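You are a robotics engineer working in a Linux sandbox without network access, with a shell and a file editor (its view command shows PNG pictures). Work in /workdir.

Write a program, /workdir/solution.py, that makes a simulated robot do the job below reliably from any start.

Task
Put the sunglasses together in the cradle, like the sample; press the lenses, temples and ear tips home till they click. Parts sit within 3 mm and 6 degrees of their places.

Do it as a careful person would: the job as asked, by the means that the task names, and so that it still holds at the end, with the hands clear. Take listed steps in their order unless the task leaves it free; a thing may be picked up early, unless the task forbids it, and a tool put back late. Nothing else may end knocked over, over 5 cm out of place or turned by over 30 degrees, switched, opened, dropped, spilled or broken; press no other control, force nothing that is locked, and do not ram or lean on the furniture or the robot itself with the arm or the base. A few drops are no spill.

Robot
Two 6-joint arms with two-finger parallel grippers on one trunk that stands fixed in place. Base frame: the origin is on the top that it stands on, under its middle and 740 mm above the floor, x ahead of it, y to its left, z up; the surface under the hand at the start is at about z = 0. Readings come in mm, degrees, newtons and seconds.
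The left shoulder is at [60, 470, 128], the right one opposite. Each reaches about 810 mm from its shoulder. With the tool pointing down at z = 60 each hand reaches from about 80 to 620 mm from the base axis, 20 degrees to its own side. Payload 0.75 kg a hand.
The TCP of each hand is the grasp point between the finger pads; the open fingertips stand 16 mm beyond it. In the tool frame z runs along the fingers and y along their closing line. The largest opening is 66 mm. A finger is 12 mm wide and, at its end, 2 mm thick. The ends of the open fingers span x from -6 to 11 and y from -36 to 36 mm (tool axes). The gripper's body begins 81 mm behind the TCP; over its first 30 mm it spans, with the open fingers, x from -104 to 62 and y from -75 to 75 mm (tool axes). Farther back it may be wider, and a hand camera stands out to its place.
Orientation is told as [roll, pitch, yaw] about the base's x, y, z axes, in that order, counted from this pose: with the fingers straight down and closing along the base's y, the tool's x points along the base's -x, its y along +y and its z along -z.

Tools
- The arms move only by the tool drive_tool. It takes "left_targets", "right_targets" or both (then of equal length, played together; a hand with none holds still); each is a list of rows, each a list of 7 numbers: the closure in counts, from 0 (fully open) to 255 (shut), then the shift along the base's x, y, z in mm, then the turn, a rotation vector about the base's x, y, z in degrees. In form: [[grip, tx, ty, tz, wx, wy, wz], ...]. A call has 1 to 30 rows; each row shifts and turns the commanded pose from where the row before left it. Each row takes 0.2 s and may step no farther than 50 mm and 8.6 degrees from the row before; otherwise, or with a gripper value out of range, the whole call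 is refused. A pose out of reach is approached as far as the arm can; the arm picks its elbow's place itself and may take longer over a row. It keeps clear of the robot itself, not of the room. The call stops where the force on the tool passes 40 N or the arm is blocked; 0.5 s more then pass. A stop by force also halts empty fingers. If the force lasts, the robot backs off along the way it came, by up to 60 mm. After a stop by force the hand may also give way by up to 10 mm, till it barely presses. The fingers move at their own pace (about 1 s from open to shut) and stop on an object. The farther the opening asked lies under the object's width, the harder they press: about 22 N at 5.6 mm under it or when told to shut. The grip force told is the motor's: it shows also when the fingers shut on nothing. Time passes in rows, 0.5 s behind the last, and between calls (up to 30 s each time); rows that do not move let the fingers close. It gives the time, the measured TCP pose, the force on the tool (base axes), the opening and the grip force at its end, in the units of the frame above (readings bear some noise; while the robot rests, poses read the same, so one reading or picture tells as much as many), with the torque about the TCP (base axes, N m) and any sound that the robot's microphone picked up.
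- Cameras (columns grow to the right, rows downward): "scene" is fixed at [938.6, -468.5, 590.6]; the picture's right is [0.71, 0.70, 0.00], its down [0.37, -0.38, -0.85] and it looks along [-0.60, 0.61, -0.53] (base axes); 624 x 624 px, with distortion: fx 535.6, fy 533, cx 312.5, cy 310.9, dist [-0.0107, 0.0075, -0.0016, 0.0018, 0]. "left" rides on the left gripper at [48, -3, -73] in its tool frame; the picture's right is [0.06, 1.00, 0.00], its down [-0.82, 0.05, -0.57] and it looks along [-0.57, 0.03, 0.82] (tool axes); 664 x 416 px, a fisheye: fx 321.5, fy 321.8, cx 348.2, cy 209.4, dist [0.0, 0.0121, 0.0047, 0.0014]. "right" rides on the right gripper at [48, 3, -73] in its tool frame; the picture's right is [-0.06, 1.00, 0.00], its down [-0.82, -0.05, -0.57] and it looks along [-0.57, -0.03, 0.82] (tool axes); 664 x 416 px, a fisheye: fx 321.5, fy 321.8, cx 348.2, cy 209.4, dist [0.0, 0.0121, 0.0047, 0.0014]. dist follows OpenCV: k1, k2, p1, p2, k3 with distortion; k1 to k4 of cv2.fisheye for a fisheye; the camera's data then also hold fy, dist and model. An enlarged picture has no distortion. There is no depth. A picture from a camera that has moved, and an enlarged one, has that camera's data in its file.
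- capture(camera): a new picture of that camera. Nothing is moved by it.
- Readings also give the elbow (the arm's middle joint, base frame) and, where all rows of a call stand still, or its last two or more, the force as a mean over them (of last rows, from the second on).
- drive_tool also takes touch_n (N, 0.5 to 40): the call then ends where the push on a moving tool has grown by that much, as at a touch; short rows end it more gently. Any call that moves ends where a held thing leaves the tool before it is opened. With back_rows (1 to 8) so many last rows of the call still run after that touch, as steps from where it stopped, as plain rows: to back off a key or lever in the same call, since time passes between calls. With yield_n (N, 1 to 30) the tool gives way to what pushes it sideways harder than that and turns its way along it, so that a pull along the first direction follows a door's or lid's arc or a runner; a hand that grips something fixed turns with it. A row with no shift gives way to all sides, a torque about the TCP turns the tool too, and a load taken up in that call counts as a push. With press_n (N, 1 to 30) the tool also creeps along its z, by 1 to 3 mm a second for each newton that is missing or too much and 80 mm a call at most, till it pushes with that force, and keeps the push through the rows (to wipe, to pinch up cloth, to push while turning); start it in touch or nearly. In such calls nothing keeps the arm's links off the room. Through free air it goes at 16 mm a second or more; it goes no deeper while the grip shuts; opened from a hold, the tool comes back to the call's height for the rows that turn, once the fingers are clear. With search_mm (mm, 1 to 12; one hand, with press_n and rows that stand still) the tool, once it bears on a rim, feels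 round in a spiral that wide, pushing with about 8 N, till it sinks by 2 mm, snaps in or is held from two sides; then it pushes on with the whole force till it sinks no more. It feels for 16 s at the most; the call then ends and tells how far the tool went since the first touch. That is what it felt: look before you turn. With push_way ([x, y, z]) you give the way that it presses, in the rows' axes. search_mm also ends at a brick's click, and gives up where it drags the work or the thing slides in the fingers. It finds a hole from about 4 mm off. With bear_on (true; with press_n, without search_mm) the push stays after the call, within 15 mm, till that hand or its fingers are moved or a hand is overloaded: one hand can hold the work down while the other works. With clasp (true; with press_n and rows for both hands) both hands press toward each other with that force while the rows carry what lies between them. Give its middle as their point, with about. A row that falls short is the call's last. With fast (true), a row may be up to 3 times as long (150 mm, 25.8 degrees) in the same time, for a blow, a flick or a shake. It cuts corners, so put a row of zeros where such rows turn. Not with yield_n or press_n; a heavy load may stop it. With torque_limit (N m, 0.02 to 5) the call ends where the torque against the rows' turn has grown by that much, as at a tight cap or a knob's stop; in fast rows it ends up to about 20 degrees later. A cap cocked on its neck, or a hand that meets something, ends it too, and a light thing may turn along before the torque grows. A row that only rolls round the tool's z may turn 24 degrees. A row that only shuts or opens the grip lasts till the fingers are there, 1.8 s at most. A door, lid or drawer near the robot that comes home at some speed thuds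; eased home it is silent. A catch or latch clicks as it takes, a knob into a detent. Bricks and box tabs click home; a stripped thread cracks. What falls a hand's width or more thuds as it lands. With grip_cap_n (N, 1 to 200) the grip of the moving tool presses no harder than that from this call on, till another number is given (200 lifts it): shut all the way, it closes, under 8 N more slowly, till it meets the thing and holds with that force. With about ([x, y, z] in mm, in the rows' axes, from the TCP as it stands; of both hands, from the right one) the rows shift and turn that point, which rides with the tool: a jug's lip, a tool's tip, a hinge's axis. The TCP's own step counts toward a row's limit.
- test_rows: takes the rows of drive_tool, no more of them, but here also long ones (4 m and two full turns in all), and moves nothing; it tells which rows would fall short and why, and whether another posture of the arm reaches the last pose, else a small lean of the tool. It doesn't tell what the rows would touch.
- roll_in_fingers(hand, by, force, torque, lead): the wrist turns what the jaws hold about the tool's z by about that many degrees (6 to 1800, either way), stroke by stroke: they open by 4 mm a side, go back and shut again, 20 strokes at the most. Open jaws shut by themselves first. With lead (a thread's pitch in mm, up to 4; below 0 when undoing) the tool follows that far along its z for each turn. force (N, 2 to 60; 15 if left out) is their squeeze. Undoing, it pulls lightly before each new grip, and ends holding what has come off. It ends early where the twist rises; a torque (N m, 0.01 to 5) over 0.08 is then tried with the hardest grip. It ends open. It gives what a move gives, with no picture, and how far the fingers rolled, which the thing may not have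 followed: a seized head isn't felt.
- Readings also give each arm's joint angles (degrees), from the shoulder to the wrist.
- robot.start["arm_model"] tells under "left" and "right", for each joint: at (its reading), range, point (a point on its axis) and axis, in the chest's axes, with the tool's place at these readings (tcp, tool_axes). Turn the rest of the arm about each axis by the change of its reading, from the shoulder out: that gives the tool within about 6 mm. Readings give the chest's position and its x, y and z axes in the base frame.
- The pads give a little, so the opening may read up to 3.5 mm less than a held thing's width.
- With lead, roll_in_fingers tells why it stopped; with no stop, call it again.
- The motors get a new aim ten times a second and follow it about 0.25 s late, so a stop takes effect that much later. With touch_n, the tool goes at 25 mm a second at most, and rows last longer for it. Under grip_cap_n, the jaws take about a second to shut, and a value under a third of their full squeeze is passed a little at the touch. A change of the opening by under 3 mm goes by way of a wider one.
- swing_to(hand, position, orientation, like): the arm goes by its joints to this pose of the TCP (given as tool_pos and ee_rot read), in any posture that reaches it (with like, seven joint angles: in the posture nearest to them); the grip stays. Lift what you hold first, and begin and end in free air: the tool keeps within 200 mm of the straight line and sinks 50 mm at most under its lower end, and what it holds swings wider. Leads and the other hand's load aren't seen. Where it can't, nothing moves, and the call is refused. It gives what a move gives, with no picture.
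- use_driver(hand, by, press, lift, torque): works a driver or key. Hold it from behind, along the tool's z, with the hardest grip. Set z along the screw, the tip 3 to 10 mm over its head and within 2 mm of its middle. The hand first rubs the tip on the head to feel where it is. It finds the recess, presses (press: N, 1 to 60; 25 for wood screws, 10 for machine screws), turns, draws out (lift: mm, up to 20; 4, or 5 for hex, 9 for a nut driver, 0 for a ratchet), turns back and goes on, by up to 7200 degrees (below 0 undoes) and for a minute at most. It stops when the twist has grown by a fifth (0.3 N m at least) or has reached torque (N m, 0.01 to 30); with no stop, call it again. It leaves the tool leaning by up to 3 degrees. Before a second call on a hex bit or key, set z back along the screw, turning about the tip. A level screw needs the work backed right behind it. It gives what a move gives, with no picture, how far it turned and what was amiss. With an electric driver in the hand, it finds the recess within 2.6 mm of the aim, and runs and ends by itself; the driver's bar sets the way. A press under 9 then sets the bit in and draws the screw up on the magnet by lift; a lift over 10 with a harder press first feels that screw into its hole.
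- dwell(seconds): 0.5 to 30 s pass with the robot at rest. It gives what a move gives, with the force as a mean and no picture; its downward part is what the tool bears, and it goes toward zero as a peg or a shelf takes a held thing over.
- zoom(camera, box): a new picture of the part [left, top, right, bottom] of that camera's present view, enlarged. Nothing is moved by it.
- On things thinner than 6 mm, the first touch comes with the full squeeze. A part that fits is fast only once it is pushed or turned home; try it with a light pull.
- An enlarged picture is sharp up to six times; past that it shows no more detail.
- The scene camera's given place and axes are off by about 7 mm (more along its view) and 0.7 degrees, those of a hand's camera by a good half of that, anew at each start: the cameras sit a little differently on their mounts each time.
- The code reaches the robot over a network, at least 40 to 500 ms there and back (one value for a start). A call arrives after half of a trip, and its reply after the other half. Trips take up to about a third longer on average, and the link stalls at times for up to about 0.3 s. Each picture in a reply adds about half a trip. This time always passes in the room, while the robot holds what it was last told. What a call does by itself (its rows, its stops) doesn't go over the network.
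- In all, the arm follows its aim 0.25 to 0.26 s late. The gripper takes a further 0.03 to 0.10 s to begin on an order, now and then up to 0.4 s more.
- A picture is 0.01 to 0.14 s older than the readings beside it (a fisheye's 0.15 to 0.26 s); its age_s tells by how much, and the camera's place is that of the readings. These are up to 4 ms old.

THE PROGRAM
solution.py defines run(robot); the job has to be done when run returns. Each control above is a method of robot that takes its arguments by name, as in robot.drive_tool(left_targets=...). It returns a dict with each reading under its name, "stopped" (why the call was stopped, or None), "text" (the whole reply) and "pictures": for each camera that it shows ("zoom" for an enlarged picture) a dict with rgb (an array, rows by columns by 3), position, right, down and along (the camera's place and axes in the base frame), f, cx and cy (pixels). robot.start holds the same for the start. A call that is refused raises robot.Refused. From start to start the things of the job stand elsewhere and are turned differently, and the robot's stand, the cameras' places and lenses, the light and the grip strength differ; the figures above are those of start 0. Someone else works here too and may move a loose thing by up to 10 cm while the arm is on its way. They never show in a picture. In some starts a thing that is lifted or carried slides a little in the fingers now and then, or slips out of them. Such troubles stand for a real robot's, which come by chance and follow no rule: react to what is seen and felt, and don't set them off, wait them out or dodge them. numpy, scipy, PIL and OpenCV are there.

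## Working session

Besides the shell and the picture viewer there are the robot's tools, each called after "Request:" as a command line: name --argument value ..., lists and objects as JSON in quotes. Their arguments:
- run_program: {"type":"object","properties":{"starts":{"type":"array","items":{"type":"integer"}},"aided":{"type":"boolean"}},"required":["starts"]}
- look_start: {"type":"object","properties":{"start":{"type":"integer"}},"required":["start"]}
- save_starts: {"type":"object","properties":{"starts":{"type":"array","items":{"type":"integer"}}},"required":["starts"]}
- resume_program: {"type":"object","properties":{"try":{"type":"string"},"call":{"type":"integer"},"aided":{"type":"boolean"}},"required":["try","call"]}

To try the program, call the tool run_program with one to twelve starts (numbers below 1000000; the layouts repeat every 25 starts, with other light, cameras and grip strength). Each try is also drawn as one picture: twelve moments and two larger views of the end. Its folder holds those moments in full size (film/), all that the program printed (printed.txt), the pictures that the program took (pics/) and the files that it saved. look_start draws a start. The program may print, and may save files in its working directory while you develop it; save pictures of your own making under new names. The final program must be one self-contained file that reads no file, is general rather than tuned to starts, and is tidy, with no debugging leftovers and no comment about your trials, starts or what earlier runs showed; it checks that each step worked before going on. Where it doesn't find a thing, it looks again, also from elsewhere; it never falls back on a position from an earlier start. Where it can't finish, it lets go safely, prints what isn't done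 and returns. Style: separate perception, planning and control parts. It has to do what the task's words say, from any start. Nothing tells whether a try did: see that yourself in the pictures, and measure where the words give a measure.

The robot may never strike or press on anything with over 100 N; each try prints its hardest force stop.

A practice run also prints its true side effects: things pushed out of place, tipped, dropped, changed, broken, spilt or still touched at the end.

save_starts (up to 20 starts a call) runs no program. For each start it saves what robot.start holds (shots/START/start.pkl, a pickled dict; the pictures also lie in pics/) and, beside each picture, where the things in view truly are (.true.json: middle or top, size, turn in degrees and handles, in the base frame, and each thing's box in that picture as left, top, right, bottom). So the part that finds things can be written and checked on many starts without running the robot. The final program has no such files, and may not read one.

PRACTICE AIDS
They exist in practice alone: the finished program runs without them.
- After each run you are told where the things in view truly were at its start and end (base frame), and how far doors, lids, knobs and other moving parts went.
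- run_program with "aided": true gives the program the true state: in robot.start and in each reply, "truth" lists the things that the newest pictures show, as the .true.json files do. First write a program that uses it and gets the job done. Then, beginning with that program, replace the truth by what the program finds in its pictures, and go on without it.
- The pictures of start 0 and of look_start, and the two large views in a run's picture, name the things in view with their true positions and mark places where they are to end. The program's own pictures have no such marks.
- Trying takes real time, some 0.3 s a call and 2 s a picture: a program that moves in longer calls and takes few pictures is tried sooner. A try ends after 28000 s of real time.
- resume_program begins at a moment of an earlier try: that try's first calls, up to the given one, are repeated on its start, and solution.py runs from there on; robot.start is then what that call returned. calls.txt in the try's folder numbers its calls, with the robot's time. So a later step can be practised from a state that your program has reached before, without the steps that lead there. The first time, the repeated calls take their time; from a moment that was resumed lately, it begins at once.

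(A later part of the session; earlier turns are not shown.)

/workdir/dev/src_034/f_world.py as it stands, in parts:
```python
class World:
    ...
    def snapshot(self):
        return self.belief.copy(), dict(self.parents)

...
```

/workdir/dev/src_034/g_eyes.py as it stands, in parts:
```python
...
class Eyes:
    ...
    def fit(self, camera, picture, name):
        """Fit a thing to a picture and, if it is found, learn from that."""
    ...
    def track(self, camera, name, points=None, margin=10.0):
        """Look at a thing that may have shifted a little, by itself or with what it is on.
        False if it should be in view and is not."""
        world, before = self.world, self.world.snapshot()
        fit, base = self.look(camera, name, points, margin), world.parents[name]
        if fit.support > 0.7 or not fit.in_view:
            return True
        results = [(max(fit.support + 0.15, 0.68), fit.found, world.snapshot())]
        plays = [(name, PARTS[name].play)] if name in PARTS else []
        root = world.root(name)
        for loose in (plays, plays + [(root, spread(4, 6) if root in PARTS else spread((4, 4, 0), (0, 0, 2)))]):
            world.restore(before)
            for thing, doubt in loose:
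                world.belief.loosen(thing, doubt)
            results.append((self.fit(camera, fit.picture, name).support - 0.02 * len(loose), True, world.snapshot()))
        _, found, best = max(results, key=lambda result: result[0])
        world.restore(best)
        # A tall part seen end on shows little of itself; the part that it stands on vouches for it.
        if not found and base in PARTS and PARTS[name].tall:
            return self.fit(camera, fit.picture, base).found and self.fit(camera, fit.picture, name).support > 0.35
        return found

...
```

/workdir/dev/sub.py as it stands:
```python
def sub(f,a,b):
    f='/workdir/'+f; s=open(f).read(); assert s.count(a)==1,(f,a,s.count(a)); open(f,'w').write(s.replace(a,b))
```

```bash
cd /workdir; cat src/h_plan.py; sed -n 1,227p src/c_things.py | grep -n "def \|^[A-Z_]* =" 
```

```text
# ======================================================================================
# Planning: free room, routes and grips.
# ======================================================================================

ROUTE_MARGIN = 16.0
TRANSFER_COST, FAILURE_COST, GRAZING_COST = 1.3, 2.0, 10.0


class Room:
    """The free room of one arm, among the things as they stand now."""

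    def __init__(self, world, side, without=None, other_arm=True):
        self.world, self.side, self.linkage = world, side, world.linkages[side]
        self.load = world.load(side)
        left_out = [member for name in (self.load, without) if name for member in world.family(name)]
        names = [name for name in world.parents if name not in left_out]
        balls = [MAST_BALLS] + [np.pad(carry(world.pose(name), SHAPES[name].cloud), ((0, 0), (0, 1))) for name in names]
        self.rear = min([-150.0] + [world.pose(name)[0, 3] - 130 for name in world.parents])
        if other_arm:
            balls.append(arm_balls(world, OTHER_SIDE[side], world.joints[OTHER_SIDE[side]]))
        self.balls = np.vstack(balls)

    def allows(self, q):
        """Whether the joints keep off their limits and the arm off its singular postures."""
        if q is None:
            return False
        low, high = self.linkage.limits.T
        inside = (q > low + 5 * DEG).all() and (q < high - 5 * DEG).all()
        return inside and q[2] > 30 * DEG and abs(q[3]) < 125 * DEG and q[4] > 20 * DEG

    def gaps(self, q, opening):
        """How far the fingers, and the rest of the arm, keep from everything."""
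        tool, joints = self.world.tool(self.side, q), self.linkage.frames(q)[:, :3, 3]
        own = np.c_[np.vstack([joints[0] - np.outer((128, 83, 33), Z), np.linspace(joints[1], joints[2], 7)[:5]]),
                    (98, 84, 66, 56, 48, 42, 36, 30)]
        balls = np.vstack([own, self.balls])
        local = carry(inverse(tool), balls[:, :3])
        square = (local ** 2).sum(1)
        gaps = []
        for shape, near in ((fingers(round(opening)), square < 140 ** 2), (HAND_BODY, (square < 260 ** 2) & (local[:, 2] < -25))):
            near |= balls[:, 3] > 0
            corners = carry(tool, shape.points).min(0)
            gaps.append(min((shape.distances(local[near]) - balls[near, 3]).min(), corners[2], corners[0] - self.rear))
        high = self.balls[self.balls[:, 2] > 45]
        forearm, offsets = unit(joints[3] - joints[2]), high[:, :3] - joints[2]
        offsets -= np.outer((offsets @ forearm).clip(0, FOREARM), forearm)
        return gaps[0], min(gaps[1], (np.linalg.norm(offsets, axis=1) - high[:, 3]).min() - 42, joints[2, 0] - self.rear)

    def gap(self, q):
        """The least gap of the arm and its load."""
        gap = min(self.gaps(q, self.world.openings[self.side]))
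        if self.load:
            frame = self.world.tool(self.side, q) @ self.world.belief.poses[self.load]
            corners, local = SHAPES[self.load].points, carry(inverse(frame), self.balls[:, :3])
            outside = np.linalg.norm(local - local.clip(corners.min(0), corners.max(0)), axis=1)
            gap = min(gap, (outside - self.balls[:, 3]).min(), carry(frame, corners)[:, 2].min() - 10)
        return gap

    def route(self, start, goal):
        """Joint angles to pass through on a free way, or None."""
        margins = [min(self.gap(q) - 2, ROUTE_MARGIN) for q in (start, goal)]

        def free(first, last):
            shares = np.linspace(0, 1, int(sweep(first, last) / 18) + 2)
            for share in shares[np.argsort(np.arange(len(shares)) * 0.618 % 1)]:
                q = first + share * (last - first)
                margin = min(ROUTE_MARGIN + 8, margins[0] + sweep(start, q) / 12, margins[1] + sweep(q, goal) / 12)
                if self.gap(q) < margin:
                    return False
            return True

        for rise in (0, 3, 6, 10, 15, 21, 28, 36):
            up = np.array([0, -rise * DEG, 0, 0, 0, 0])
            for way in ([start, (start + goal) / 2 + up, goal], [start, start + up, goal + up, goal]):
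                if all(free(*leg) for leg in itertools.pairwise(way)):
                    return way
        return self._explore(start, goal, free)

    def _explore(self, start, goal, free):
        """Grow a tree of free legs from each end till they meet."""
        chance, trees = np.random.default_rng(0), ([[start]], [[goal]])
        for _ in range(400):
            q = start + (goal - start) * chance.uniform(0, 1, 6) + chance.normal((0, -12, 0, 0, 0, 0), 18) * DEG
            if self.allows(q) and self.gap(q) > ROUTE_MARGIN:
                nearest = [min(tree, key=lambda way: sweep(way[-1], q)) for tree in trees]
                joined = [free(way[-1], q) for way in nearest]
                if all(joined):
                    return nearest[0] + [q] + nearest[1][::-1]
                for tree, way in itertools.compress(zip(trees, nearest), joined):
                    tree.append(way + [q])
        return None


def sweep(first, last):
    """About how far the hand's corners travel between two postures."""
    return norm((last - first) * (550, 550, 420, 170, 230, 110))


def arm_balls(world, side, q):
    """Balls that enclose an arm."""
    joints = world.linkages[side].frames(q)[:, :3, 3]
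    links = np.vstack([np.linspace(joints[1], joints[2], 8), np.linspace(joints[2], joints[3], 8)])
    hand = np.array([(0, 0, -160, 50), (-65, 0, -110, 55), (45, 0, -85, 30)]
                    + [(0, way * y, z, radius) for way in (-1, 1) for y, z, radius in ((40, -95, 50), (42, -45, 38), (30, -5, 30))])
    return np.vstack([np.c_[links, np.full(16, 48)], np.c_[carry(world.tool(side, q), hand[:, :3]), hand[:, 3]]])


@dataclass
class Transfer:
    """How one arm takes a part from one place to another. The cost includes the transfers that are to follow."""
    name: str
    side: str
    grip: Grip
    origin: Place
    goal: Place
    cost: float


def strain(q, tool):
    """How badly a posture suits fine work: stretched, near the straight wrist, or leaning across the arm."""
    across = tool[:3, 2] @ (-np.sin(q[0]), np.cos(q[0]), 0)
    return (32 * DEG / (q[2] - 11 * DEG)) ** 4 + (22 * DEG / q[4]) ** 3 + 2 * across ** 2 + 0.2 * (q[5] / np.pi) ** 4


class Planner:
    """Plans how a part gets to its seat, if need be by way of places where it is put down and gripped anew.
    It shuns the tool poses at which something has failed."""

    def __init__(self, world, name, failed=()):
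        self.world, self.name, self.part, self.failed = world, name, PARTS[name], failed
        self.rooms = {side: Room(world, side, name, other_arm=False) for side in SIDES}
        self.origin = origin = Place(world.parents[name], world.belief.poses[name], self.part.seat.depth)
        self.holds, self.present_grip = list(itertools.product(SIDES, self.part.grips)), None
        if origin.parent in SIDES:
            self.present_grip = Grip(self.part.shape, inverse(origin.pose), world.openings[origin.parent] + 1)
            self.holds.append((origin.parent, self.present_grip))
        self.hold_costs = np.array([TRANSFER_COST + grip.cost for _, grip in self.holds])

    def next_transfer(self):
        """The first transfer of the best way to the seat, or None. A part that has its wrong side up is first taken
        past the upright, just above the table, so that it tips over when it is let go."""
        upper_side = self.origin.pose[2, :3] * (-1 if self.present_grip else 1)
        if self.part.kind == "lens" and upper_side[2] < -0.2:
            return self.search([], self.free_places([pose(turn(Y * way * 68 * DEG), 50 * Z) for way in (1, -1)]))
        transfer = self.search([], [self.part.seat])
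        if not transfer or transfer.cost > 3 * TRANSFER_COST:
            transfer = self.search(self.stopovers(), [self.part.seat])
        if not transfer and self.part.tall and abs(upper_side[0]) > 0.6:
            return self.search([], self.free_places([pose(turn(Y * np.sign(upper_side[0]) * 20 * DEG), 5 * Z)]))
        return transfer

    def put_down(self):
        """The transfer of a held part to some free place, or None."""
        return self.search([], self.stopovers())

    def search(self, stopovers, goals):
        """Find the cheapest way by reach alone, add what its room costs, and go on so till the cheapest way is a known one."""
        places, known = [self.origin, *stopovers, *goals], set()
        costs = np.array([self.strains(place) for place in places])
        while True:
            total, way = cheapest_way(costs, self.hold_costs, len(goals))
            if total == np.inf:
                return None
            unknown = {(place, hold) for first, hold, last in way for place in (first, last)} - known
            if not unknown:
                return Transfer(self.name, *self.holds[way[0][1]], self.origin, places[way[0][2]], total)
            place, hold = min(unknown, key=lambda pair: 0 < pair[0] <= len(stopovers))
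            costs[place, hold] += self.tightness(places[place], *self.holds[hold])
            known.add((place, hold))

    def strains(self, place):
        """For each hold, its strain at a place; infinite where it does not reach."""
        if place.parent in SIDES:
            return np.array([0 if grip is self.present_grip else np.inf for _, grip in self.holds])
        frame, result = self.world.locate(place), np.full(len(self.holds), np.inf)
        for number, (side, grip) in enumerate(self.holds):
            tool = shifted(frame @ grip.tool, Z * place.depth)
            if carry(tool, HAND_BODY.points)[:, 2].min() > place.depth + 5 and self.rooms[side].allows(q := self.rooms[side].linkage.solve(tool)):
                result[number] = strain(q, tool)
        return 0.3 * result if place is self.origin or place.depth == 0 else result + (place is not self.part.seat)

    def tightness(self, place, side, grip):
        """A cost for how narrowly the hand gets to a place and away; infinite if it does not."""
        if place.parent in SIDES:
            return 0.0
        if grip is not self.present_grip and not grip.clean:
            return np.inf
        room, tool = self.rooms[side], self.world.locate(place) @ grip.tool
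        stations = [(shifted(tool, 1.5 * Z), 5), (shifted(tool, Z * (place.depth + 30)), 0)]
        stations += [(backed(tool, share * grip.retreat), 14) for share in (0.5, 1)]
        failures = sum(np.interp(norm(difference(tool, other) / spread(20, 20)), (1, 1.1, 10), (1, 0.3, 0)) for other in self.failed)
        q, cost = None, 0.0
        for tool, slack in stations:
            q = self.world.solve(side, tool, q)
            if not room.allows(q):
                return np.inf
            finger_gap, hand_gap = np.array(room.gaps(q, grip.width + slack)) + 2 * (grip is self.present_grip)
            if finger_gap < (-4 if place is self.origin else -0.5) or hand_gap < 5:
                return np.inf
            grazing = GRAZING_COST * (1 - finger_gap / 4) * (finger_gap < -0.5)
            cost = max(cost, (8 / hand_gap) ** 2 + 1 / max(finger_gap + 1.5, 1) + grazing)
        return cost + FAILURE_COST * failures

    def stopovers(self):
        stores = [self.part.store] if self.part.store and self.origin.parent != self.part.store.parent else []
        return stores + self.free_places([rest for rest in resting_poses(self.name) if rest is not LENS_TURNED_OVER])

    def free_places(self, rests, count=40):
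        """Places for the part, in these poses, that keep clear of all edges and lie between the things, where there must be table."""
        world, chance, places = self.world, np.random.default_rng(0), []
        posts = np.array([(0, 0)] + [linkage.shoulder[:2] for linkage in world.linkages.values()])
        edges = np.vstack([carry(world.pose(name), SHAPES[name].cloud) for name in world.parents if name != self.name])
        table, edges = ConvexHull(np.vstack([posts, edges[edges[:, 2] < 5, :2]])).equations, KDTree(edges[:, :2])
        for rest in itertools.islice(itertools.cycle(rests), 6000):
            place = flat_pose(*chance.normal((220, 0, 0, 0), (150, 180, 0, 10))) @ rest
            points = carry(place, self.part.shape.cloud[::5])[:, :2]
            if ((points @ table[:, :2].T + table[:, 2]).max() < -5 and edges.query(points)[0].min() > 15
                    and (np.linalg.norm(points[:, None] - posts, axis=2) > (80, 140, 140)).all()):
                places.append(Place(None, shifted(place, Z * world.ground(place[None, :3, 3], self.name)), 0.0))
                if len(places) == count:
                    break
        return places


def cheapest_way(costs, hold_costs, goal_count):
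    """From the cost of each hold at each place, the least total from the first place to one of the last ones,
    and its steps as (place, hold, place)."""
    totals, ways = np.r_[0, np.full(len(costs) - 1, np.inf)], [[]] * len(costs)
    for _ in range(4):
        taking = totals[:, None] + costs
        origins, arriving = taking.argmin(0), taking.min(0) + hold_costs + costs
        ways = [ways[origins[hold]] + [(origins[hold], hold, place)] if arriving[place, hold] < totals[place] else ways[place]
                for place, hold in enumerate(arriving.argmin(1))]
        totals = np.minimum(totals, arriving.min(1))
    return min(zip(totals[::-1][:goal_count], ways[::-1]), default=(np.inf, []))


def easiest_order(world, names):
    """The order in which parts are least in each other's way."""
    def cost(order):
        before, total = world.snapshot(), 0.0
        for name in order:
            transfer = Planner(world, name).search([], [PARTS[name].seat])
            total += transfer.cost if transfer else 8 * TRANSFER_COST
            world.put(name, PARTS[name].seat.parent, PARTS[name].seat.pose, spread(1, 1))
        world.restore(before)
        return total

    return min(itertools.permutations(names), key=cost)


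def viewpoint(world, side, target, height, plumb):
    """A posture from which a hand's camera looks down on a point of the table, from right above it if plumb, or None."""
    room, shoulder = Room(world, side, other_arm=False), world.linkages[side].shoulder[:2]
    way = np.asarray(target)[:2] - shoulder
    for drop, short in itertools.product((0, 25, 50, 80, -50), (-45, 0, 40, 90, 150) if plumb else (40, 90, 0, 150)):
        radius = np.clip(norm(way) - short, 200, 470 - short)
        lean = np.arctan2(norm(way) - radius + 48, height - drop + 73) - 17 * DEG
        rotation = turn(Z * np.arctan2(way[1], way[0])) @ turn(-Y * lean) @ TOOL_DOWN
        q = world.solve(side, pose(rotation, np.r_[shoulder + radius * unit(way), height - drop]))
        if room.allows(q) and room.gap(q) > 30:
            return q
    return None


5:RIM_CORNERS = np.array([(49.67, 10.41), (19.74, 9.42), (28.93, -8.40), (45.10, -6.85)])
7:LENS_TURNED_OVER = pose(turn(X * np.pi), Z * LENS_THICKNESS)
13:def patch(outline, height, colour):
17:def cradle_solids():
18:    def peg(x, y):
26:def frame_solids():
36:def lens_solids():
41:def temple_solids():
50:def ear_tip_solids():
59:def tray_solids():
72:    def retreat(self):
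78:    def clean(self):
86:def pinches(shape, spot, headings, leans, width, cost=0.0, short=0.0):
118:    def tall(self):
122:def frame_part():
130:def sided_parts(side, way):
134:    def place(parent, spot, depth):
164:def assembled(name):
169:def sample_solids():
175:PARTS = {"frame": frame_part()} | {f"{side} {part.kind}": part for side, way in zip(SIDES, (-1, 1))
177:SHAPES = {name: part.shape for name, part in PARTS.items()} | {
187:LENS_GAP = [(stack(*((rounded(RIM_CORNERS, 10.9), height) for height in (0.2, 5))), RED)]
188:LENS_GAPS = {"left lens": Shape(mirrored(LENS_GAP)), "right lens": Shape(LENS_GAP)}
192:def list_marks():
194:    def rims(radius):
198:    def around(points, radius):
215:def resting_poses(name):
225:MARKS = list_marks()
```

```bash
cd /workdir; sed -n 36,163p src/c_things.py; grep -h -A14 "TRANSFER .* temple .* 10.8 " runs/024_start111/log.txt runs/028_start133/log.txt runs/034_start161/log.txt | grep "TRANSFER\|width\|load\|: it" | cut -c1-160
```

```text
def lens_solids():
    lower, upper = (rounded(RIM_CORNERS - LENS_MIDDLE[:2], radius) for radius in (9.3, 9.85))
    return [patch(lower, 0, GREEN), patch(upper, LENS_THICKNESS, GREEN), (stack((lower, 0), (upper, 1), (upper, LENS_THICKNESS - 0.02)), PLAIN)]


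def temple_solids():
    knee, x = (oblong(0, 0, 2.49, 5.77), 41.4), PIN_FOOT[0]
    return [(stack((oblong(0, 0, 1, 3), 0.3), (oblong(0, 0, 2, 4), 1.6), (oblong(0, 0, 2, 4), SOCKET_DEPTH)), PLAIN),
            (stack((oblong(0, 0, 2.87, 6.8), SOCKET_DEPTH), knee), RED),
            (stack(knee, (oblong(x, 0, 2.36, 3.2), PIN_FOOT[2])), RED),
            (box((3.56, 3.58), (-4.06, 4.06), (11.16, 31.15)), GOLD),
            (stack((disc(0, 0, 1.85), 0), (disc(0, 0, 1.85), 15.1), (disc(0, 0, 0.92), PIN_LENGTH)) + PIN_FOOT, STEEL)]


def ear_tip_solids():
    path = np.array([(0, 0), (0, 26.8), (-0.32, 33.7), (-7.05, 46.2), (-17.03, 55.25)])
    runs = unit(np.diff(path, axis=0))
    headings = np.arctan2(*(np.vstack([runs[0], runs]) + np.vstack([runs, runs[-1]])).T)
    rings = [carry(pose(turn(-X * heading), (0, *spot)), stack((disc(0, 0, radius), 0)))
             for spot, heading, radius in zip(path, headings, (5.01, 5.01, 4.81, 4.46, 4.01))]
    return [(np.vstack(pair), BLACK) for pair in zip(rings, rings[1:])]


def tray_solids():
    return ring(oblong(0, 0, 96, 101), oblong(0, 0, 100, 105), 0, 13, PLAIN) + [(box((-96, 96), (-101, 101), (0, 3.5)), PLAIN)]


@dataclass
class Grip:
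    """A way to hold a shape: the tool's pose in it, its width there, and how much that way is disliked."""
    shape: Shape
    tool: np.ndarray
    width: float
    cost: float = 0.0

    def retreat(self):
        """How far back along the fingers the hand is clear of the part."""
        points = carry(inverse(self.tool), self.shape.cloud)
        return next(way for way in range(45, 300, 5) if JAWS.distances(points + Z * way).min() > 22)

    def clean(self):
        """Whether the hand meets the part at the fingertips alone."""
        points, width = carry(inverse(self.tool), self.shape.cloud), round(self.width)
        passing = np.vstack([points + Z * way for way in range(15, self.retreat, 10)])
        return (HAND_BODY.distances(points).min() > 8 and fingers(width + 2).distances(points).min() > -0.3
                and fingers(min(width + 15, 66)).distances(passing).min() > 3.5)


def pinches(shape, spot, headings, leans, width, cost=0.0, short=0.0):
    """Grips with the fingertips' lowest corner at a spot, or short of it. The tool leans about its closing line;
    leans gives the step, the most that is still easy, and the most at all, in degrees."""
    grips, (step, easy, most), tall = [], leans, shape.points[:, 2].max() > 30
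    for heading, flip, lean in itertools.product(headings, (0, 180), np.arange(-most, most + 1, step)):
        rotation = turn(Z * (heading + flip) * DEG) @ turn(Y * lean * DEG) @ TOOL_DOWN
        position = spot + Z * FINGERTIP_HALF_WIDTH * abs(rotation[2, 0]) - rotation @ (FINGERTIP + Z * short)
        # Seen end on, a tall part shows little of itself and hides its seat.
        end_on = tall * max(1 - abs(lean - CAMERA_SLANT) / 21, 0)
        grips.append(Grip(shape, pose(rotation, position), width, cost + (lean / easy) ** 2 + max(lean, 0) / 100 + 4 * end_on))
    return grips


@dataclass
class Place:
    """A pose in a parent. A part goes down into it and first meets it depth above."""
    parent: str | None
    pose: np.ndarray
    depth: float


@dataclass
class Part:
    """A part goes from its store, a place in a tray, to its seat. It has some play in both."""
    kind: str
    shape: Shape
    grips: list
    play: np.ndarray
    seat: Place
    store: Place | None = None

    @property
    def tall(self):
        return self.kind in ("temple", "ear tip")


def frame_part():
    shape, grips = Shape(frame_solids()), []
    for way in (-1, 1):
        grips += pinches(shape, (69.5 * way, SOCKET[1], 4), [0], (7.5, 45, 45), 16.7)
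        grips += pinches(shape, (SOCKET[0] * way, SOCKET[1], 8), [90], (6, 36, 36), 12.8, 1.2)
    return Part("frame", shape, grips, spread(1, 2), Place("cradle", pose(), 6.9))


def sided_parts(side, way):
    lens, temple, tip = (Shape(solids if way > 0 else mirrored(solids))
                         for solids in (lens_solids(), temple_solids(), ear_tip_solids()))

    def place(parent, spot, depth):
        return Place(parent, pose(None, np.multiply(spot, (way, 1, 1))), depth)

    grips = pinches(lens, (1.0 * way, 0.1, 2.0), [3.6 * way], (4, 24, 24), 37.2)
    for first, last in (RIM_CORNERS[[(0, 2), (1, 3)], :] - LENS_MIDDLE[:2]) * (way, 1):
        heading = np.arctan2(first[0] - last[0], last[1] - first[1]) / DEG
        grips += pinches(lens, np.r_[(first + last) / 2, 2.0], [heading], (4, 24, 24), norm(last - first) + 19.7, 1.2)
    for grip in pinches(lens, (1.0 * way, -0.1, 1.2), [-3.6 * way], (4, 48, 48), 37.2):
        if abs(grip.tool[2, 0]) > 0.5:
            grips.append(replace(grip, tool=LENS_TURNED_OVER @ grip.tool))
    yield Part("lens", lens, grips, spread((2, 2, 1), 3), place("frame", LENS_MIDDLE, 2.9), place("lens tray", (-44, -44.3, 16), 0))

    grips = []
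    for height, cost in ((18, 0), (32, 0.5), (48, 1.2)):
        grips += pinches(temple, Z * height, [90], (5, 60, 60), 5.5, cost)
        grips += pinches(temple, Z * height, [0], (5, 60, 90), 14 - height / 15, cost + 0.5, short=1.0)
    yield Part("temple", temple, grips, spread((0.4, 0.4, 1), 4), place("frame", SOCKET - Z * SOCKET_DEPTH, SOCKET_DEPTH),
               place("temple tray", (40, 44.6, 11), 7))

    grips = []
    for height, cost in ((10, 0), (21, 0.7)):
        grips += pinches(tip, Z * height, range(15, 180, 15), (9, 65, 81), 10, cost)
        grips += pinches(tip, Z * height, [0], (5, 65, 90), 10, cost, short=-2.0)
    for grip in grips:
        # Seen from its side, the hook does not show how it is turned in the fingers.
        grip.cost += 3 * unit(tip.centres[2] - carry(grip.tool, HAND_CAMERA))[0] ** 8
    yield Part("ear tip", tip, grips, spread((0.3, 0.3, 2), (1, 1, 15)), place(side + " temple", PIN_FOOT, PIN_LENGTH),
               place("temple tray", (40, -40.6, 12), 16))


TRANSFER left temple left 10.8 40 5.92 frame move
   width 9.1
  [256] l load left temple True 0.88 | 0.86 0.99 | 0.87 0.99 5 [-0.03  0.06  0.42] [ 0.1  1.  -0. ] 9.1 sd 0.4
TRANSFER right temple left 10.8 -45 6.43 frame move
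   width 9.4
  [224] l load right temple True 0.58 | 0.90 0.84 | 0.89 0.86 5 [ 2.65  0.61 -0.86] [-1.6  6.2 -0.7] 9.2 sd 1.2
right temple: it has slid in the fingers
TRANSFER left temple left 10.8 40 6.26 frame move
   width 9.4
  [269] l load left temple True 0.84 | 0.84 1.00 | 0.82 1.00 5 [0.21 0.09 0.2 ] [-0.2  0.5 -0.4] 9.4 sd 0.4
```

```bash
cd /workdir; python3 - <<'E'
import sys; sys.path.insert(0,'dev')
from sub import sub
sub('src/g_eyes.py','''            results.append((self.fit(camera, fit.picture, name).support - 0.02 * len(loose), True, world.snapshot()))
''','''            other = self.fit(camera, fit.picture, name)
            if other.evidence > 25:
                results.append((other.support - 0.02 * len(loose), True, world.snapshot()))
''')
E
dev/build.sh; cat dev/p1.py
```

```text
exec(open('/workdir/dev/lib2.py').read())
def chain(w,n):
    for k in range(5):
        o=Planner(w,n).next_transfer()
        if not o: print(' -----',end='|'); break
        e=[w.solve(o.side,F@o.grip.tool)[2]/DEG for F in (w.pose(n),w.locate(o.goal))]; e=''.join(f' {c}{v:.0f}' for c,v in zip('og',e) if v<48)
        print(f'{n[0].upper()}{o.side[0]}{o.grip.width:.0f}/{np.arcsin(-o.grip.tool[2,0])/DEG:.0f}'+(f'h{np.arctan2(*o.grip.tool[1::-1,1])/DEG:.0f}' if 'ear' in n else '')+e+(f' {o.cost-1.3:.1f}' if k==0 else ''),end='|' if o.goal is PARTS[n].seat else '>' if o.goal.parent is None else '>T>')
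        w.put(n,o.goal.parent,o.goal.pose,spread(1,1))
        if o.goal is PARTS[n].seat: break
    w.put(n,PARTS[n].seat.parent,PARTS[n].seat.pose,spread(1,1))
def layout(s):
    st=pickle.load(open(f'/workdir/shots/{s}/start.pkl','rb')); w=World(st); put_truth(w,pickle.load(open(f'/workdir/shots/{s}/truth.pkl','rb'))); return w
if sys.argv[0].endswith('p1.py'):
  for s in (map(int,sys.argv[1:]) if sys.argv[1:] else range(25)):
    w=layout(s); t0=time.time(); print(f'{s:2d}',end=' |')
    for kind in ('frame','lens','temple','ear tip'):
        for n in easiest_order(w,[n for n in PARTS if PARTS[n].kind==kind]): chain(w,n)
    print(f'{time.time()-t0:.0f}s',flush=True)
```

Request:
run_program --starts '[162,163,164,165,166,167,168,169,170,171,172,173]'

```text
start 162: the program ran to its end; ended at 409 s after 309 calls; force stops 0; side effects: none; picture: runs/035_start162/film.png
truly, at the start (base frame, mm): frame cradle middle [339.0, 7.0, 11.0], turned -168.0 degrees; sunglasses frame middle [135.0, -324.0, 12.0], turned -35.0 degrees; left tinted lens middle [325.0, -269.0, 19.0], turned 113.0 degrees; right tinted lens middle [360.0, -351.0, 19.0], turned 113.0 degrees; left temple middle [245.0, 214.0, 62.0], turned 77.0 degrees; right temple middle [262.0, 290.0, 62.0], turned 77.0 degrees; ear tip middle [334.0, 192.0, 41.0], turned 77.0 degrees; ear tip middle [352.0, 270.0, 41.0], turned 77.0 degrees; job tray middle [297.0, 242.0, 14.0], turned 77.0 degrees; job tray middle [301.0, -328.0, 8.0], turned 113.0 degrees; mounted sample middle [-4.0, -173.0, 90.0], turned 91.0 degrees
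truly, at the end (base frame, mm): frame cradle middle [339.0, 7.0, 11.0], turned -168.0 degrees; sunglasses frame middle [339.0, 8.0, 21.0], turned -167.0 degrees; left tinted lens middle [373.0, 15.0, 19.0], turned -167.0 degrees; right tinted lens middle [305.0, 0.0, 19.0], turned -168.0 degrees; left temple middle [408.0, 13.0, 71.0], turned -167.0 degrees; right temple middle [275.0, -17.0, 71.0], turned -166.0 degrees; ear tip middle [404.0, 19.0, 134.0], turned -167.0 degrees; ear tip middle [276.0, -10.0, 134.0], turned -167.0 degrees; job tray middle [301.0, -327.0, 8.0], turned 113.0 degrees; job tray middle [298.0, 241.0, 14.0], turned 77.0 degrees; face cloth middle [142.0, 708.0, 19.0], its own corners [[96.0, 809.0, 3.0], [89.0, 672.0, 6.0], [179.0, 580.0, 3.0], [219.0, 760.0, 4.0]], 32% lying open
END mounted 7 clicks 6 pops 0 calls 309 real 681 cpu 19

start 163: the program ran to its end; ended at 339 s after 317 calls; force stops 0; side effects: none; picture: runs/035_start163/film.png
truly, at the start (base frame, mm): frame cradle middle [438.0, -104.0, 11.0], turned 19.0 degrees; sunglasses frame middle [242.0, -322.0, 7.0], turned 63.0 degrees; left tinted lens middle [435.0, -282.0, 19.0], turned 83.0 degrees; right tinted lens middle [424.0, -370.0, 19.0], turned 83.0 degrees; left temple middle [373.0, 244.0, 62.0], turned 92.0 degrees; right temple middle [370.0, 323.0, 62.0], turned 92.0 degrees; ear tip middle [465.0, 247.0, 41.0], turned 92.0 degrees; ear tip middle [462.0, 327.0, 41.0], turned 92.0 degrees; job tray middle [385.0, -320.0, 8.0], turned 83.0 degrees; mounted sample middle [149.0, 100.0, 90.0], turned 84.0 degrees; job tray middle [416.0, 285.0, 14.0], turned 92.0 degrees
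truly, at the end (base frame, mm): frame cradle middle [438.0, -104.0, 11.0], turned 19.0 degrees; sunglasses frame middle [438.0, -104.0, 21.0], turned 21.0 degrees; left tinted lens middle [405.0, -116.0, 19.0], turned 20.0 degrees; right tinted lens middle [470.0, -92.0, 19.0], turned 20.0 degrees; left temple middle [371.0, -119.0, 71.0], turned 18.0 degrees; right temple middle [498.0, -70.0, 71.0], turned 20.0 degrees; ear tip middle [376.0, -125.0, 134.0], turned 20.0 degrees; ear tip middle [498.0, -78.0, 134.0], turned 19.0 degrees; job tray middle [385.0, -320.0, 8.0], turned 83.0 degrees; job tray middle [418.0, 283.0, 14.0], turned 91.0 degrees
END mounted 7 clicks 7 pops 1 calls 317 real 643 cpu 24

start 164: the program ran to its end; ended at 349 s after 323 calls; force stops 0; side effects: none; picture: runs/035_start164/film.png
truly, at the start (base frame, mm): frame cradle middle [301.0, -90.0, 11.0], turned 29.0 degrees; sunglasses frame middle [326.0, -455.0, 16.0], turned 95.0 degrees; left tinted lens middle [372.0, -307.0, 19.0], turned 95.0 degrees; right tinted lens middle [379.0, -396.0, 19.0], turned 95.0 degrees; left temple middle [328.0, 155.0, 62.0], turned 111.0 degrees; right temple middle [299.0, 228.0, 62.0], turned 111.0 degrees; ear tip middle [414.0, 188.0, 41.0], turned 111.0 degrees; ear tip middle [385.0, 263.0, 41.0], turned 111.0 degrees; job tray middle [355.0, 208.0, 14.0], turned 111.0 degrees; job tray middle [331.0, -355.0, 8.0], turned 95.0 degrees; mounted sample middle [79.0, -184.0, 90.0], turned 110.0 degrees
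truly, at the end (base frame, mm): frame cradle middle [301.0, -90.0, 11.0], turned 29.0 degrees; sunglasses frame middle [302.0, -90.0, 21.0], turned 29.0 degrees; left tinted lens middle [271.0, -107.0, 19.0], turned 30.0 degrees; right tinted lens middle [332.0, -73.0, 19.0], turned 30.0 degrees; left temple middle [238.0, -114.0, 71.0], turned 29.0 degrees; right temple middle [355.0, -48.0, 71.0], turned 30.0 degrees; ear tip middle [243.0, -119.0, 134.0], turned 29.0 degrees; ear tip middle [357.0, -55.0, 134.0], turned 29.0 degrees; job tray middle [331.0, -355.0, 8.0], turned 95.0 degrees; job tray middle [357.0, 206.0, 14.0], turned 111.0 degrees; face cloth middle [192.0, 708.0, 19.0], its own corners [[146.0, 809.0, 3.0], [139.0, 672.0, 6.0], [229.0, 580.0, 3.0], [269.0, 760.0, 4.0]], 32% lying open; mounted sample middle [79.0, -184.0, 90.0], turned 110.0 degrees
END mounted 7 clicks 6 pops 0 calls 323 real 626 cpu 29

start 165: the program ran to its end; ended at 372 s after 308 calls; force stops 0; side effects: none; picture: runs/035_start165/film.png
truly, at the start (base frame, mm): frame cradle middle [289.0, -26.0, 11.0], turned -13.0 degrees; sunglasses frame middle [304.0, -230.0, 19.0], turned -124.0 degrees; left tinted lens middle [383.0, -272.0, 19.0], turned 55.0 degrees; right tinted lens middle [333.0, -345.0, 19.0], turned 55.0 degrees; left temple middle [315.0, 276.0, 62.0], turned 53.0 degrees; right temple middle [362.0, 339.0, 62.0], turned 53.0 degrees; ear tip middle [389.0, 220.0, 41.0], turned 53.0 degrees; ear tip middle [437.0, 284.0, 41.0], turned 53.0 degrees; job tray middle [375.0, 280.0, 14.0], turned 53.0 degrees; job tray middle [321.0, -283.0, 8.0], turned 55.0 degrees; mounted sample middle [112.0, 37.0, 90.0], turned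 88.0 degrees
truly, at the end (base frame, mm): frame cradle middle [289.0, -26.0, 11.0], turned -13.0 degrees; sunglasses frame middle [289.0, -25.0, 21.0], turned -12.0 degrees; left tinted lens middle [255.0, -18.0, 19.0], turned -12.0 degrees; right tinted lens middle [323.0, -33.0, 19.0], turned -12.0 degrees; left temple middle [225.0, -2.0, 71.0], turned -12.0 degrees; right temple middle [357.0, -29.0, 71.0], turned -12.0 degrees; ear tip middle [225.0, -9.0, 134.0], turned -13.0 degrees; ear tip middle [354.0, -36.0, 134.0], turned -11.0 degrees; job tray middle [375.0, 280.0, 14.0], turned 53.0 degrees; job tray middle [321.0, -283.0, 8.0], turned 55.0 degrees
END mounted 7 clicks 6 pops 0 calls 308 real 636 cpu 20

start 166: the program ran to its end; ended at 425 s after 350 calls; force stops 0; side effects: none; picture: runs/035_start166/film.png
truly, at the start (base frame, mm): frame cradle middle [424.0, 19.0, 11.0], turned -2.0 degrees; sunglasses frame middle [293.0, -440.0, 19.0], turned -137.0 degrees; left tinted lens middle [409.0, -316.0, 19.0], turned 86.0 degrees; right tinted lens middle [404.0, -404.0, 19.0], turned 86.0 degrees; left temple middle [284.0, 198.0, 62.0], turned 99.0 degrees; right temple middle [271.0, 275.0, 62.0], turned 99.0 degrees; ear tip middle [375.0, 212.0, 41.0], turned 99.0 degrees; ear tip middle [362.0, 291.0, 41.0], turned 99.0 degrees; job tray middle [322.0, 244.0, 14.0], turned 99.0 degrees; mounted sample middle [115.0, -198.0, 90.0], turned 127.0 degrees; job tray middle [362.0, -358.0, 8.0], turned 86.0 degrees
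truly, at the end (base frame, mm): frame cradle middle [424.0, 19.0, 11.0], turned -2.0 degrees; sunglasses frame middle [425.0, 19.0, 21.0], turned 0.0 degrees; left tinted lens middle [390.0, 19.0, 19.0], turned -1.0 degrees; right tinted lens middle [460.0, 19.0, 19.0], turned -1.0 degrees; left temple middle [357.0, 29.0, 71.0], turned -1.0 degrees; right temple middle [493.0, 29.0, 71.0], turned 1.0 degrees; ear tip middle [360.0, 22.0, 135.0], turned -1.0 degrees; ear tip middle [491.0, 22.0, 134.0], turned 0.0 degrees; job tray middle [362.0, -358.0, 8.0], turned 86.0 degrees; job tray middle [322.0, 246.0, 14.0], turned 99.0 degrees; mounted sample middle [115.0, -198.0, 90.0], turned 127.0 degrees; face cloth middle [192.0, 708.0, 19.0], its own corners [[146.0, 809.0, 3.0], [139.0, 672.0, 6.0], [229.0, 580.0, 3.0], [269.0, 760.0, 4.0]], 32% lying open
END mounted 7 clicks 6 pops 0 calls 350 real 764 cpu 19

start 167: the program ran to its end; ended at 551 s after 373 calls; force stops 0; side effects: none; picture: runs/035_start167/film.png
truly, at the start (base frame, mm): frame cradle middle [168.0, -24.0, 11.0], turned 77.0 degrees; sunglasses frame middle [187.0, 255.0, 16.0], turned -7.0 degrees; left tinted lens middle [74.0, 212.0, 19.0], turned -85.0 degrees; right tinted lens middle [66.0, 300.0, 19.0], turned -85.0 degrees; left temple middle [119.0, -262.0, 62.0], turned -91.0 degrees; right temple middle [118.0, -340.0, 62.0], turned -91.0 degrees; ear tip middle [27.0, -260.0, 41.0], turned -91.0 degrees; ear tip middle [26.0, -340.0, 41.0], turned -91.0 degrees; job tray middle [115.0, 260.0, 8.0], turned -85.0 degrees; job tray middle [74.0, -300.0, 14.0], turned -91.0 degrees; mounted sample middle [394.0, -99.0, 90.0], turned -71.0 degrees
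truly, at the end (base frame, mm): frame cradle middle [168.0, -24.0, 11.0], turned 77.0 degrees; sunglasses frame middle [167.0, -24.0, 21.0], turned 77.0 degrees; left tinted lens middle [159.0, -58.0, 19.0], turned 78.0 degrees; right tinted lens middle [175.0, 10.0, 19.0], turned 79.0 degrees; left temple middle [142.0, -88.0, 71.0], turned 77.0 degrees; right temple middle [172.0, 45.0, 71.0], turned 80.0 degrees; ear tip middle [150.0, -87.0, 135.0], turned 76.0 degrees; ear tip middle [178.0, 41.0, 134.0], turned 78.0 degrees; job tray middle [115.0, 260.0, 8.0], turned -85.0 degrees; job tray middle [72.0, -299.0, 14.0], turned -91.0 degrees; mounted sample middle [394.0, -99.0, 90.0], turned -71.0 degrees; face cloth middle [258.0, -758.0, 19.0], its own corners [[304.0, -859.0, 3.0], [311.0, -722.0, 6.0], [221.0, -630.0, 3.0], [181.0, -810.0, 4.0]], 32% lying open; lens towel middle [439.0, -754.0, 14.0], its own corners [[399.0, -726.0, 4.0], [375.0, -671.0, 22.0], [562.0, -745.0, 1.0], [469.0, -865.0, 4.0]], 37% lying open
right ear tip: the right arm stopped: out of reach
END mounted 7 clicks 6 pops 0 calls 373 real 882 cpu 58

start 168: the program ran to its end; ended at 379 s after 317 calls; force stops 0; side effects: none; picture: runs/035_start168/film.png
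truly, at the start (base frame, mm): frame cradle middle [175.0, 41.0, 11.0], turned -35.0 degrees; sunglasses frame middle [174.0, -124.0, 13.0], turned 160.0 degrees; left tinted lens middle [132.0, -190.0, 19.0], turned 66.0 degrees; right tinted lens middle [97.0, -271.0, 19.0], turned 66.0 degrees; left temple middle [100.0, 229.0, 62.0], turned 97.0 degrees; right temple middle [90.0, 307.0, 62.0], turned 97.0 degrees; ear tip middle [191.0, 240.0, 41.0], turned 97.0 degrees; ear tip middle [181.0, 319.0, 41.0], turned 97.0 degrees; job tray middle [139.0, 274.0, 14.0], turned 97.0 degrees; job tray middle [73.0, -213.0, 8.0], turned 66.0 degrees
truly, at the end (base frame, mm): frame cradle middle [175.0, 41.0, 11.0], turned -35.0 degrees; sunglasses frame middle [176.0, 41.0, 21.0], turned -33.0 degrees; left tinted lens middle [147.0, 59.0, 19.0], turned -32.0 degrees; right tinted lens middle [205.0, 22.0, 19.0], turned -34.0 degrees; left temple middle [124.0, 86.0, 71.0], turned -33.0 degrees; right temple middle [239.0, 13.0, 71.0], turned -32.0 degrees; ear tip middle [122.0, 78.0, 134.0], turned -32.0 degrees; ear tip middle [233.0, 8.0, 135.0], turned -32.0 degrees; job tray middle [140.0, 271.0, 14.0], turned 98.0 degrees; job tray middle [73.0, -213.0, 8.0], turned 66.0 degrees
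END mounted 7 clicks 6 pops 0 calls 317 real 673 cpu 22

start 169: the program ran to its end; ended at 447 s after 328 calls; force stops 0; side effects: none; picture: runs/035_start169/film.png
truly, at the start (base frame, mm): frame cradle middle [277.0, -45.0, 11.0], turned -163.0 degrees; sunglasses frame middle [443.0, -30.0, 7.0], turned 112.0 degrees; left tinted lens middle [305.0, -211.0, 19.0], turned 96.0 degrees; right tinted lens middle [315.0, -299.0, 19.0], turned 96.0 degrees; left temple middle [346.0, 231.0, 62.0], turned 83.0 degrees; right temple middle [355.0, 309.0, 62.0], turned 83.0 degrees; ear tip middle [438.0, 220.0, 41.0], turned 83.0 degrees; ear tip middle [447.0, 299.0, 41.0], turned 83.0 degrees; job tray middle [395.0, 265.0, 14.0], turned 83.0 degrees; job tray middle [266.0, -260.0, 8.0], turned 96.0 degrees; mounted sample middle [117.0, 160.0, 90.0], turned 116.0 degrees
truly, at the end (base frame, mm): frame cradle middle [277.0, -45.0, 11.0], turned -163.0 degrees; sunglasses frame middle [277.0, -44.0, 21.0], turned -162.0 degrees; left tinted lens middle [310.0, -34.0, 19.0], turned -161.0 degrees; right tinted lens middle [244.0, -55.0, 19.0], turned -161.0 degrees; left temple middle [345.0, -33.0, 71.0], turned -162.0 degrees; right temple middle [216.0, -75.0, 71.0], turned -166.0 degrees; ear tip middle [340.0, -27.0, 134.0], turned -162.0 degrees; ear tip middle [216.0, -68.0, 134.0], turned -163.0 degrees; job tray middle [395.0, 264.0, 14.0], turned 84.0 degrees; job tray middle [266.0, -260.0, 8.0], turned 96.0 degrees; mounted sample middle [117.0, 160.0, 90.0], turned 116.0 degrees
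END mounted 7 clicks 6 pops 0 calls 328 real 748 cpu 19

start 170: the program ran to its end; ended at 371 s after 326 calls; force stops 0; side effects: none; picture: runs/035_start170/film.png
truly, at the start (base frame, mm): frame cradle middle [167.0, -23.0, 11.0], turned 146.0 degrees; sunglasses frame middle [236.0, -331.0, 12.0], turned 112.0 degrees; left tinted lens middle [109.0, -219.0, 19.0], turned 108.0 degrees; right tinted lens middle [137.0, -303.0, 19.0], turned 108.0 degrees; left temple middle [55.0, 223.0, 62.0], turned 87.0 degrees; right temple middle [60.0, 301.0, 62.0], turned 87.0 degrees; ear tip middle [147.0, 217.0, 41.0], turned 87.0 degrees; ear tip middle [152.0, 297.0, 41.0], turned 87.0 degrees; job tray middle [102.0, 260.0, 14.0], turned 87.0 degrees; job tray middle [81.0, -275.0, 8.0], turned 108.0 degrees
truly, at the end (base frame, mm): frame cradle middle [167.0, -23.0, 11.0], turned 146.0 degrees; sunglasses frame middle [166.0, -24.0, 21.0], turned 146.0 degrees; left tinted lens middle [195.0, -43.0, 19.0], turned 145.0 degrees; right tinted lens middle [138.0, -4.0, 19.0], turned 145.0 degrees; left temple middle [216.0, -70.0, 71.0], turned 147.0 degrees; right temple middle [105.0, 6.0, 71.0], turned 146.0 degrees; ear tip middle [218.0, -63.0, 134.0], turned 147.0 degrees; ear tip middle [111.0, 11.0, 135.0], turned 146.0 degrees; job tray middle [103.0, 256.0, 14.0], turned 86.0 degrees; job tray middle [81.0, -275.0, 8.0], turned 108.0 degrees
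END mounted 7 clicks 6 pops 0 calls 326 real 675 cpu 23

start 171: the program ran to its end; ended at 256 s after 194 calls; force stops 0; side effects: none; picture: runs/035_start171/film.png
truly, at the start (base frame, mm): frame cradle middle [456.0, -56.0, 11.0], turned 17.0 degrees; sunglasses frame middle [241.0, -301.0, 20.0], turned -136.0 degrees; left tinted lens middle [381.0, -226.0, 19.0], turned 82.0 degrees; right tinted lens middle [369.0, -314.0, 19.0], turned 82.0 degrees; left temple middle [346.0, 206.0, 62.0], turned 75.0 degrees; right temple middle [365.0, 282.0, 62.0], turned 75.0 degrees; ear tip middle [435.0, 182.0, 41.0], turned 75.0 degrees; ear tip middle [455.0, 259.0, 41.0], turned 75.0 degrees; job tray middle [331.0, -264.0, 8.0], turned 82.0 degrees; job tray middle [399.0, 233.0, 14.0], turned 75.0 degrees; mounted sample middle [179.0, 112.0, 90.0], turned 111.0 degrees
truly, at the end (base frame, mm): frame cradle middle [456.0, -56.0, 11.0], turned 17.0 degrees; sunglasses frame middle [456.0, -57.0, 21.0], turned 18.0 degrees; left tinted lens middle [381.0, -226.0, 19.0], turned 82.0 degrees; right tinted lens middle [369.0, -314.0, 19.0], turned 82.0 degrees; left temple middle [346.0, 206.0, 62.0], turned 75.0 degrees; right temple middle [365.0, 282.0, 62.0], turned 75.0 degrees; ear tip middle [435.0, 182.0, 41.0], turned 75.0 degrees; ear tip middle [455.0, 259.0, 41.0], turned 75.0 degrees; job tray middle [331.0, -264.0, 8.0], turned 82.0 degrees; job tray middle [399.0, 233.0, 14.0], turned 75.0 degrees; mounted sample middle [179.0, 112.0, 90.0], turned 111.0 degrees
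Stopped: no arm can take the left lens to its seat.
Not mounted: left lens, left temple, left ear tip, right lens, right temple, right ear tip
END mounted 1 clicks 0 pops 0 calls 194 real 451 cpu 42

start 172: the program ran to its end; ended at 398 s after 357 calls; force stops 0; side effects: none; picture: runs/035_start172/film.png
truly, at the start (base frame, mm): frame cradle middle [174.0, -44.0, 11.0], turned 154.0 degrees; sunglasses frame middle [-95.0, -149.0, 13.0], turned 126.0 degrees; left tinted lens middle [100.0, -233.0, 19.0], turned 97.0 degrees; right tinted lens middle [110.0, -321.0, 19.0], turned 97.0 degrees; left temple middle [90.0, 192.0, 62.0], turned 109.0 degrees; right temple middle [65.0, 266.0, 62.0], turned 109.0 degrees; ear tip middle [178.0, 221.0, 41.0], turned 109.0 degrees; ear tip middle [152.0, 296.0, 41.0], turned 109.0 degrees; job tray middle [120.0, 243.0, 14.0], turned 109.0 degrees; job tray middle [61.0, -282.0, 8.0], turned 97.0 degrees
truly, at the end (base frame, mm): frame cradle middle [174.0, -44.0, 11.0], turned 154.0 degrees; sunglasses frame middle [174.0, -45.0, 21.0], turned 154.0 degrees; left tinted lens middle [205.0, -60.0, 19.0], turned 155.0 degrees; right tinted lens middle [143.0, -30.0, 19.0], turned 154.0 degrees; left temple middle [231.0, -84.0, 71.0], turned 155.0 degrees; right temple middle [109.0, -24.0, 71.0], turned 149.0 degrees; ear tip middle [232.0, -76.0, 134.0], turned 154.0 degrees; ear tip middle [114.0, -19.0, 135.0], turned 153.0 degrees; job tray middle [120.0, 242.0, 14.0], turned 108.0 degrees; job tray middle [61.0, -282.0, 8.0], turned 97.0 degrees
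END mounted 7 clicks 6 pops 0 calls 357 real 719 cpu 26

start 173: the program ran to its end; ended at 543 s after 417 calls; force stops 0; side effects: none; picture: runs/035_start173/film.png
truly, at the start (base frame, mm): frame cradle middle [159.0, -26.0, 11.0], turned -55.0 degrees; sunglasses frame middle [-37.0, 142.0, 7.0], turned -8.0 degrees; left tinted lens middle [42.0, 234.0, 19.0], turned -88.0 degrees; right tinted lens middle [39.0, 322.0, 19.0], turned -88.0 degrees; left temple middle [110.0, -263.0, 62.0], turned -96.0 degrees; right temple middle [102.0, -341.0, 62.0], turned -96.0 degrees; ear tip middle [19.0, -252.0, 41.0], turned -96.0 degrees; ear tip middle [10.0, -332.0, 41.0], turned -96.0 degrees; job tray middle [61.0, -297.0, 14.0], turned -96.0 degrees; mounted sample middle [387.0, -33.0, 90.0], turned -68.0 degrees; job tray middle [86.0, 280.0, 8.0], turned -88.0 degrees
truly, at the end (base frame, mm): frame cradle middle [159.0, -26.0, 11.0], turned -55.0 degrees; sunglasses frame middle [158.0, -26.0, 21.0], turned -55.0 degrees; left tinted lens middle [138.0, 3.0, 19.0], turned -55.0 degrees; right tinted lens middle [178.0, -54.0, 19.0], turned -55.0 degrees; left temple middle [127.0, 35.0, 71.0], turned -52.0 degrees; right temple middle [206.0, -75.0, 71.0], turned -55.0 degrees; ear tip middle [123.0, 30.0, 135.0], turned -55.0 degrees; ear tip middle [198.0, -78.0, 134.0], turned -55.0 degrees; job tray middle [86.0, 280.0, 8.0], turned -88.0 degrees; job tray middle [59.0, -296.0, 14.0], turned -97.0 degrees; face cloth middle [258.0, -758.0, 19.0], its own corners [[304.0, -859.0, 3.0], [311.0, -722.0, 6.0], [221.0, -630.0, 3.0], [181.0, -810.0, 4.0]], 32% lying open; lens towel middle [439.0, -754.0, 14.0],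 its own corners [[399.0, -726.0, 4.0], [375.0, -671.0, 22.0], [562.0, -745.0, 1.0], [469.0, -865.0, 4.0]], 37% lying open
right ear tip: the right arm stopped: out of reach
END mounted 7 clicks 6 pops 0 calls 417 real 852 cpu 48
```

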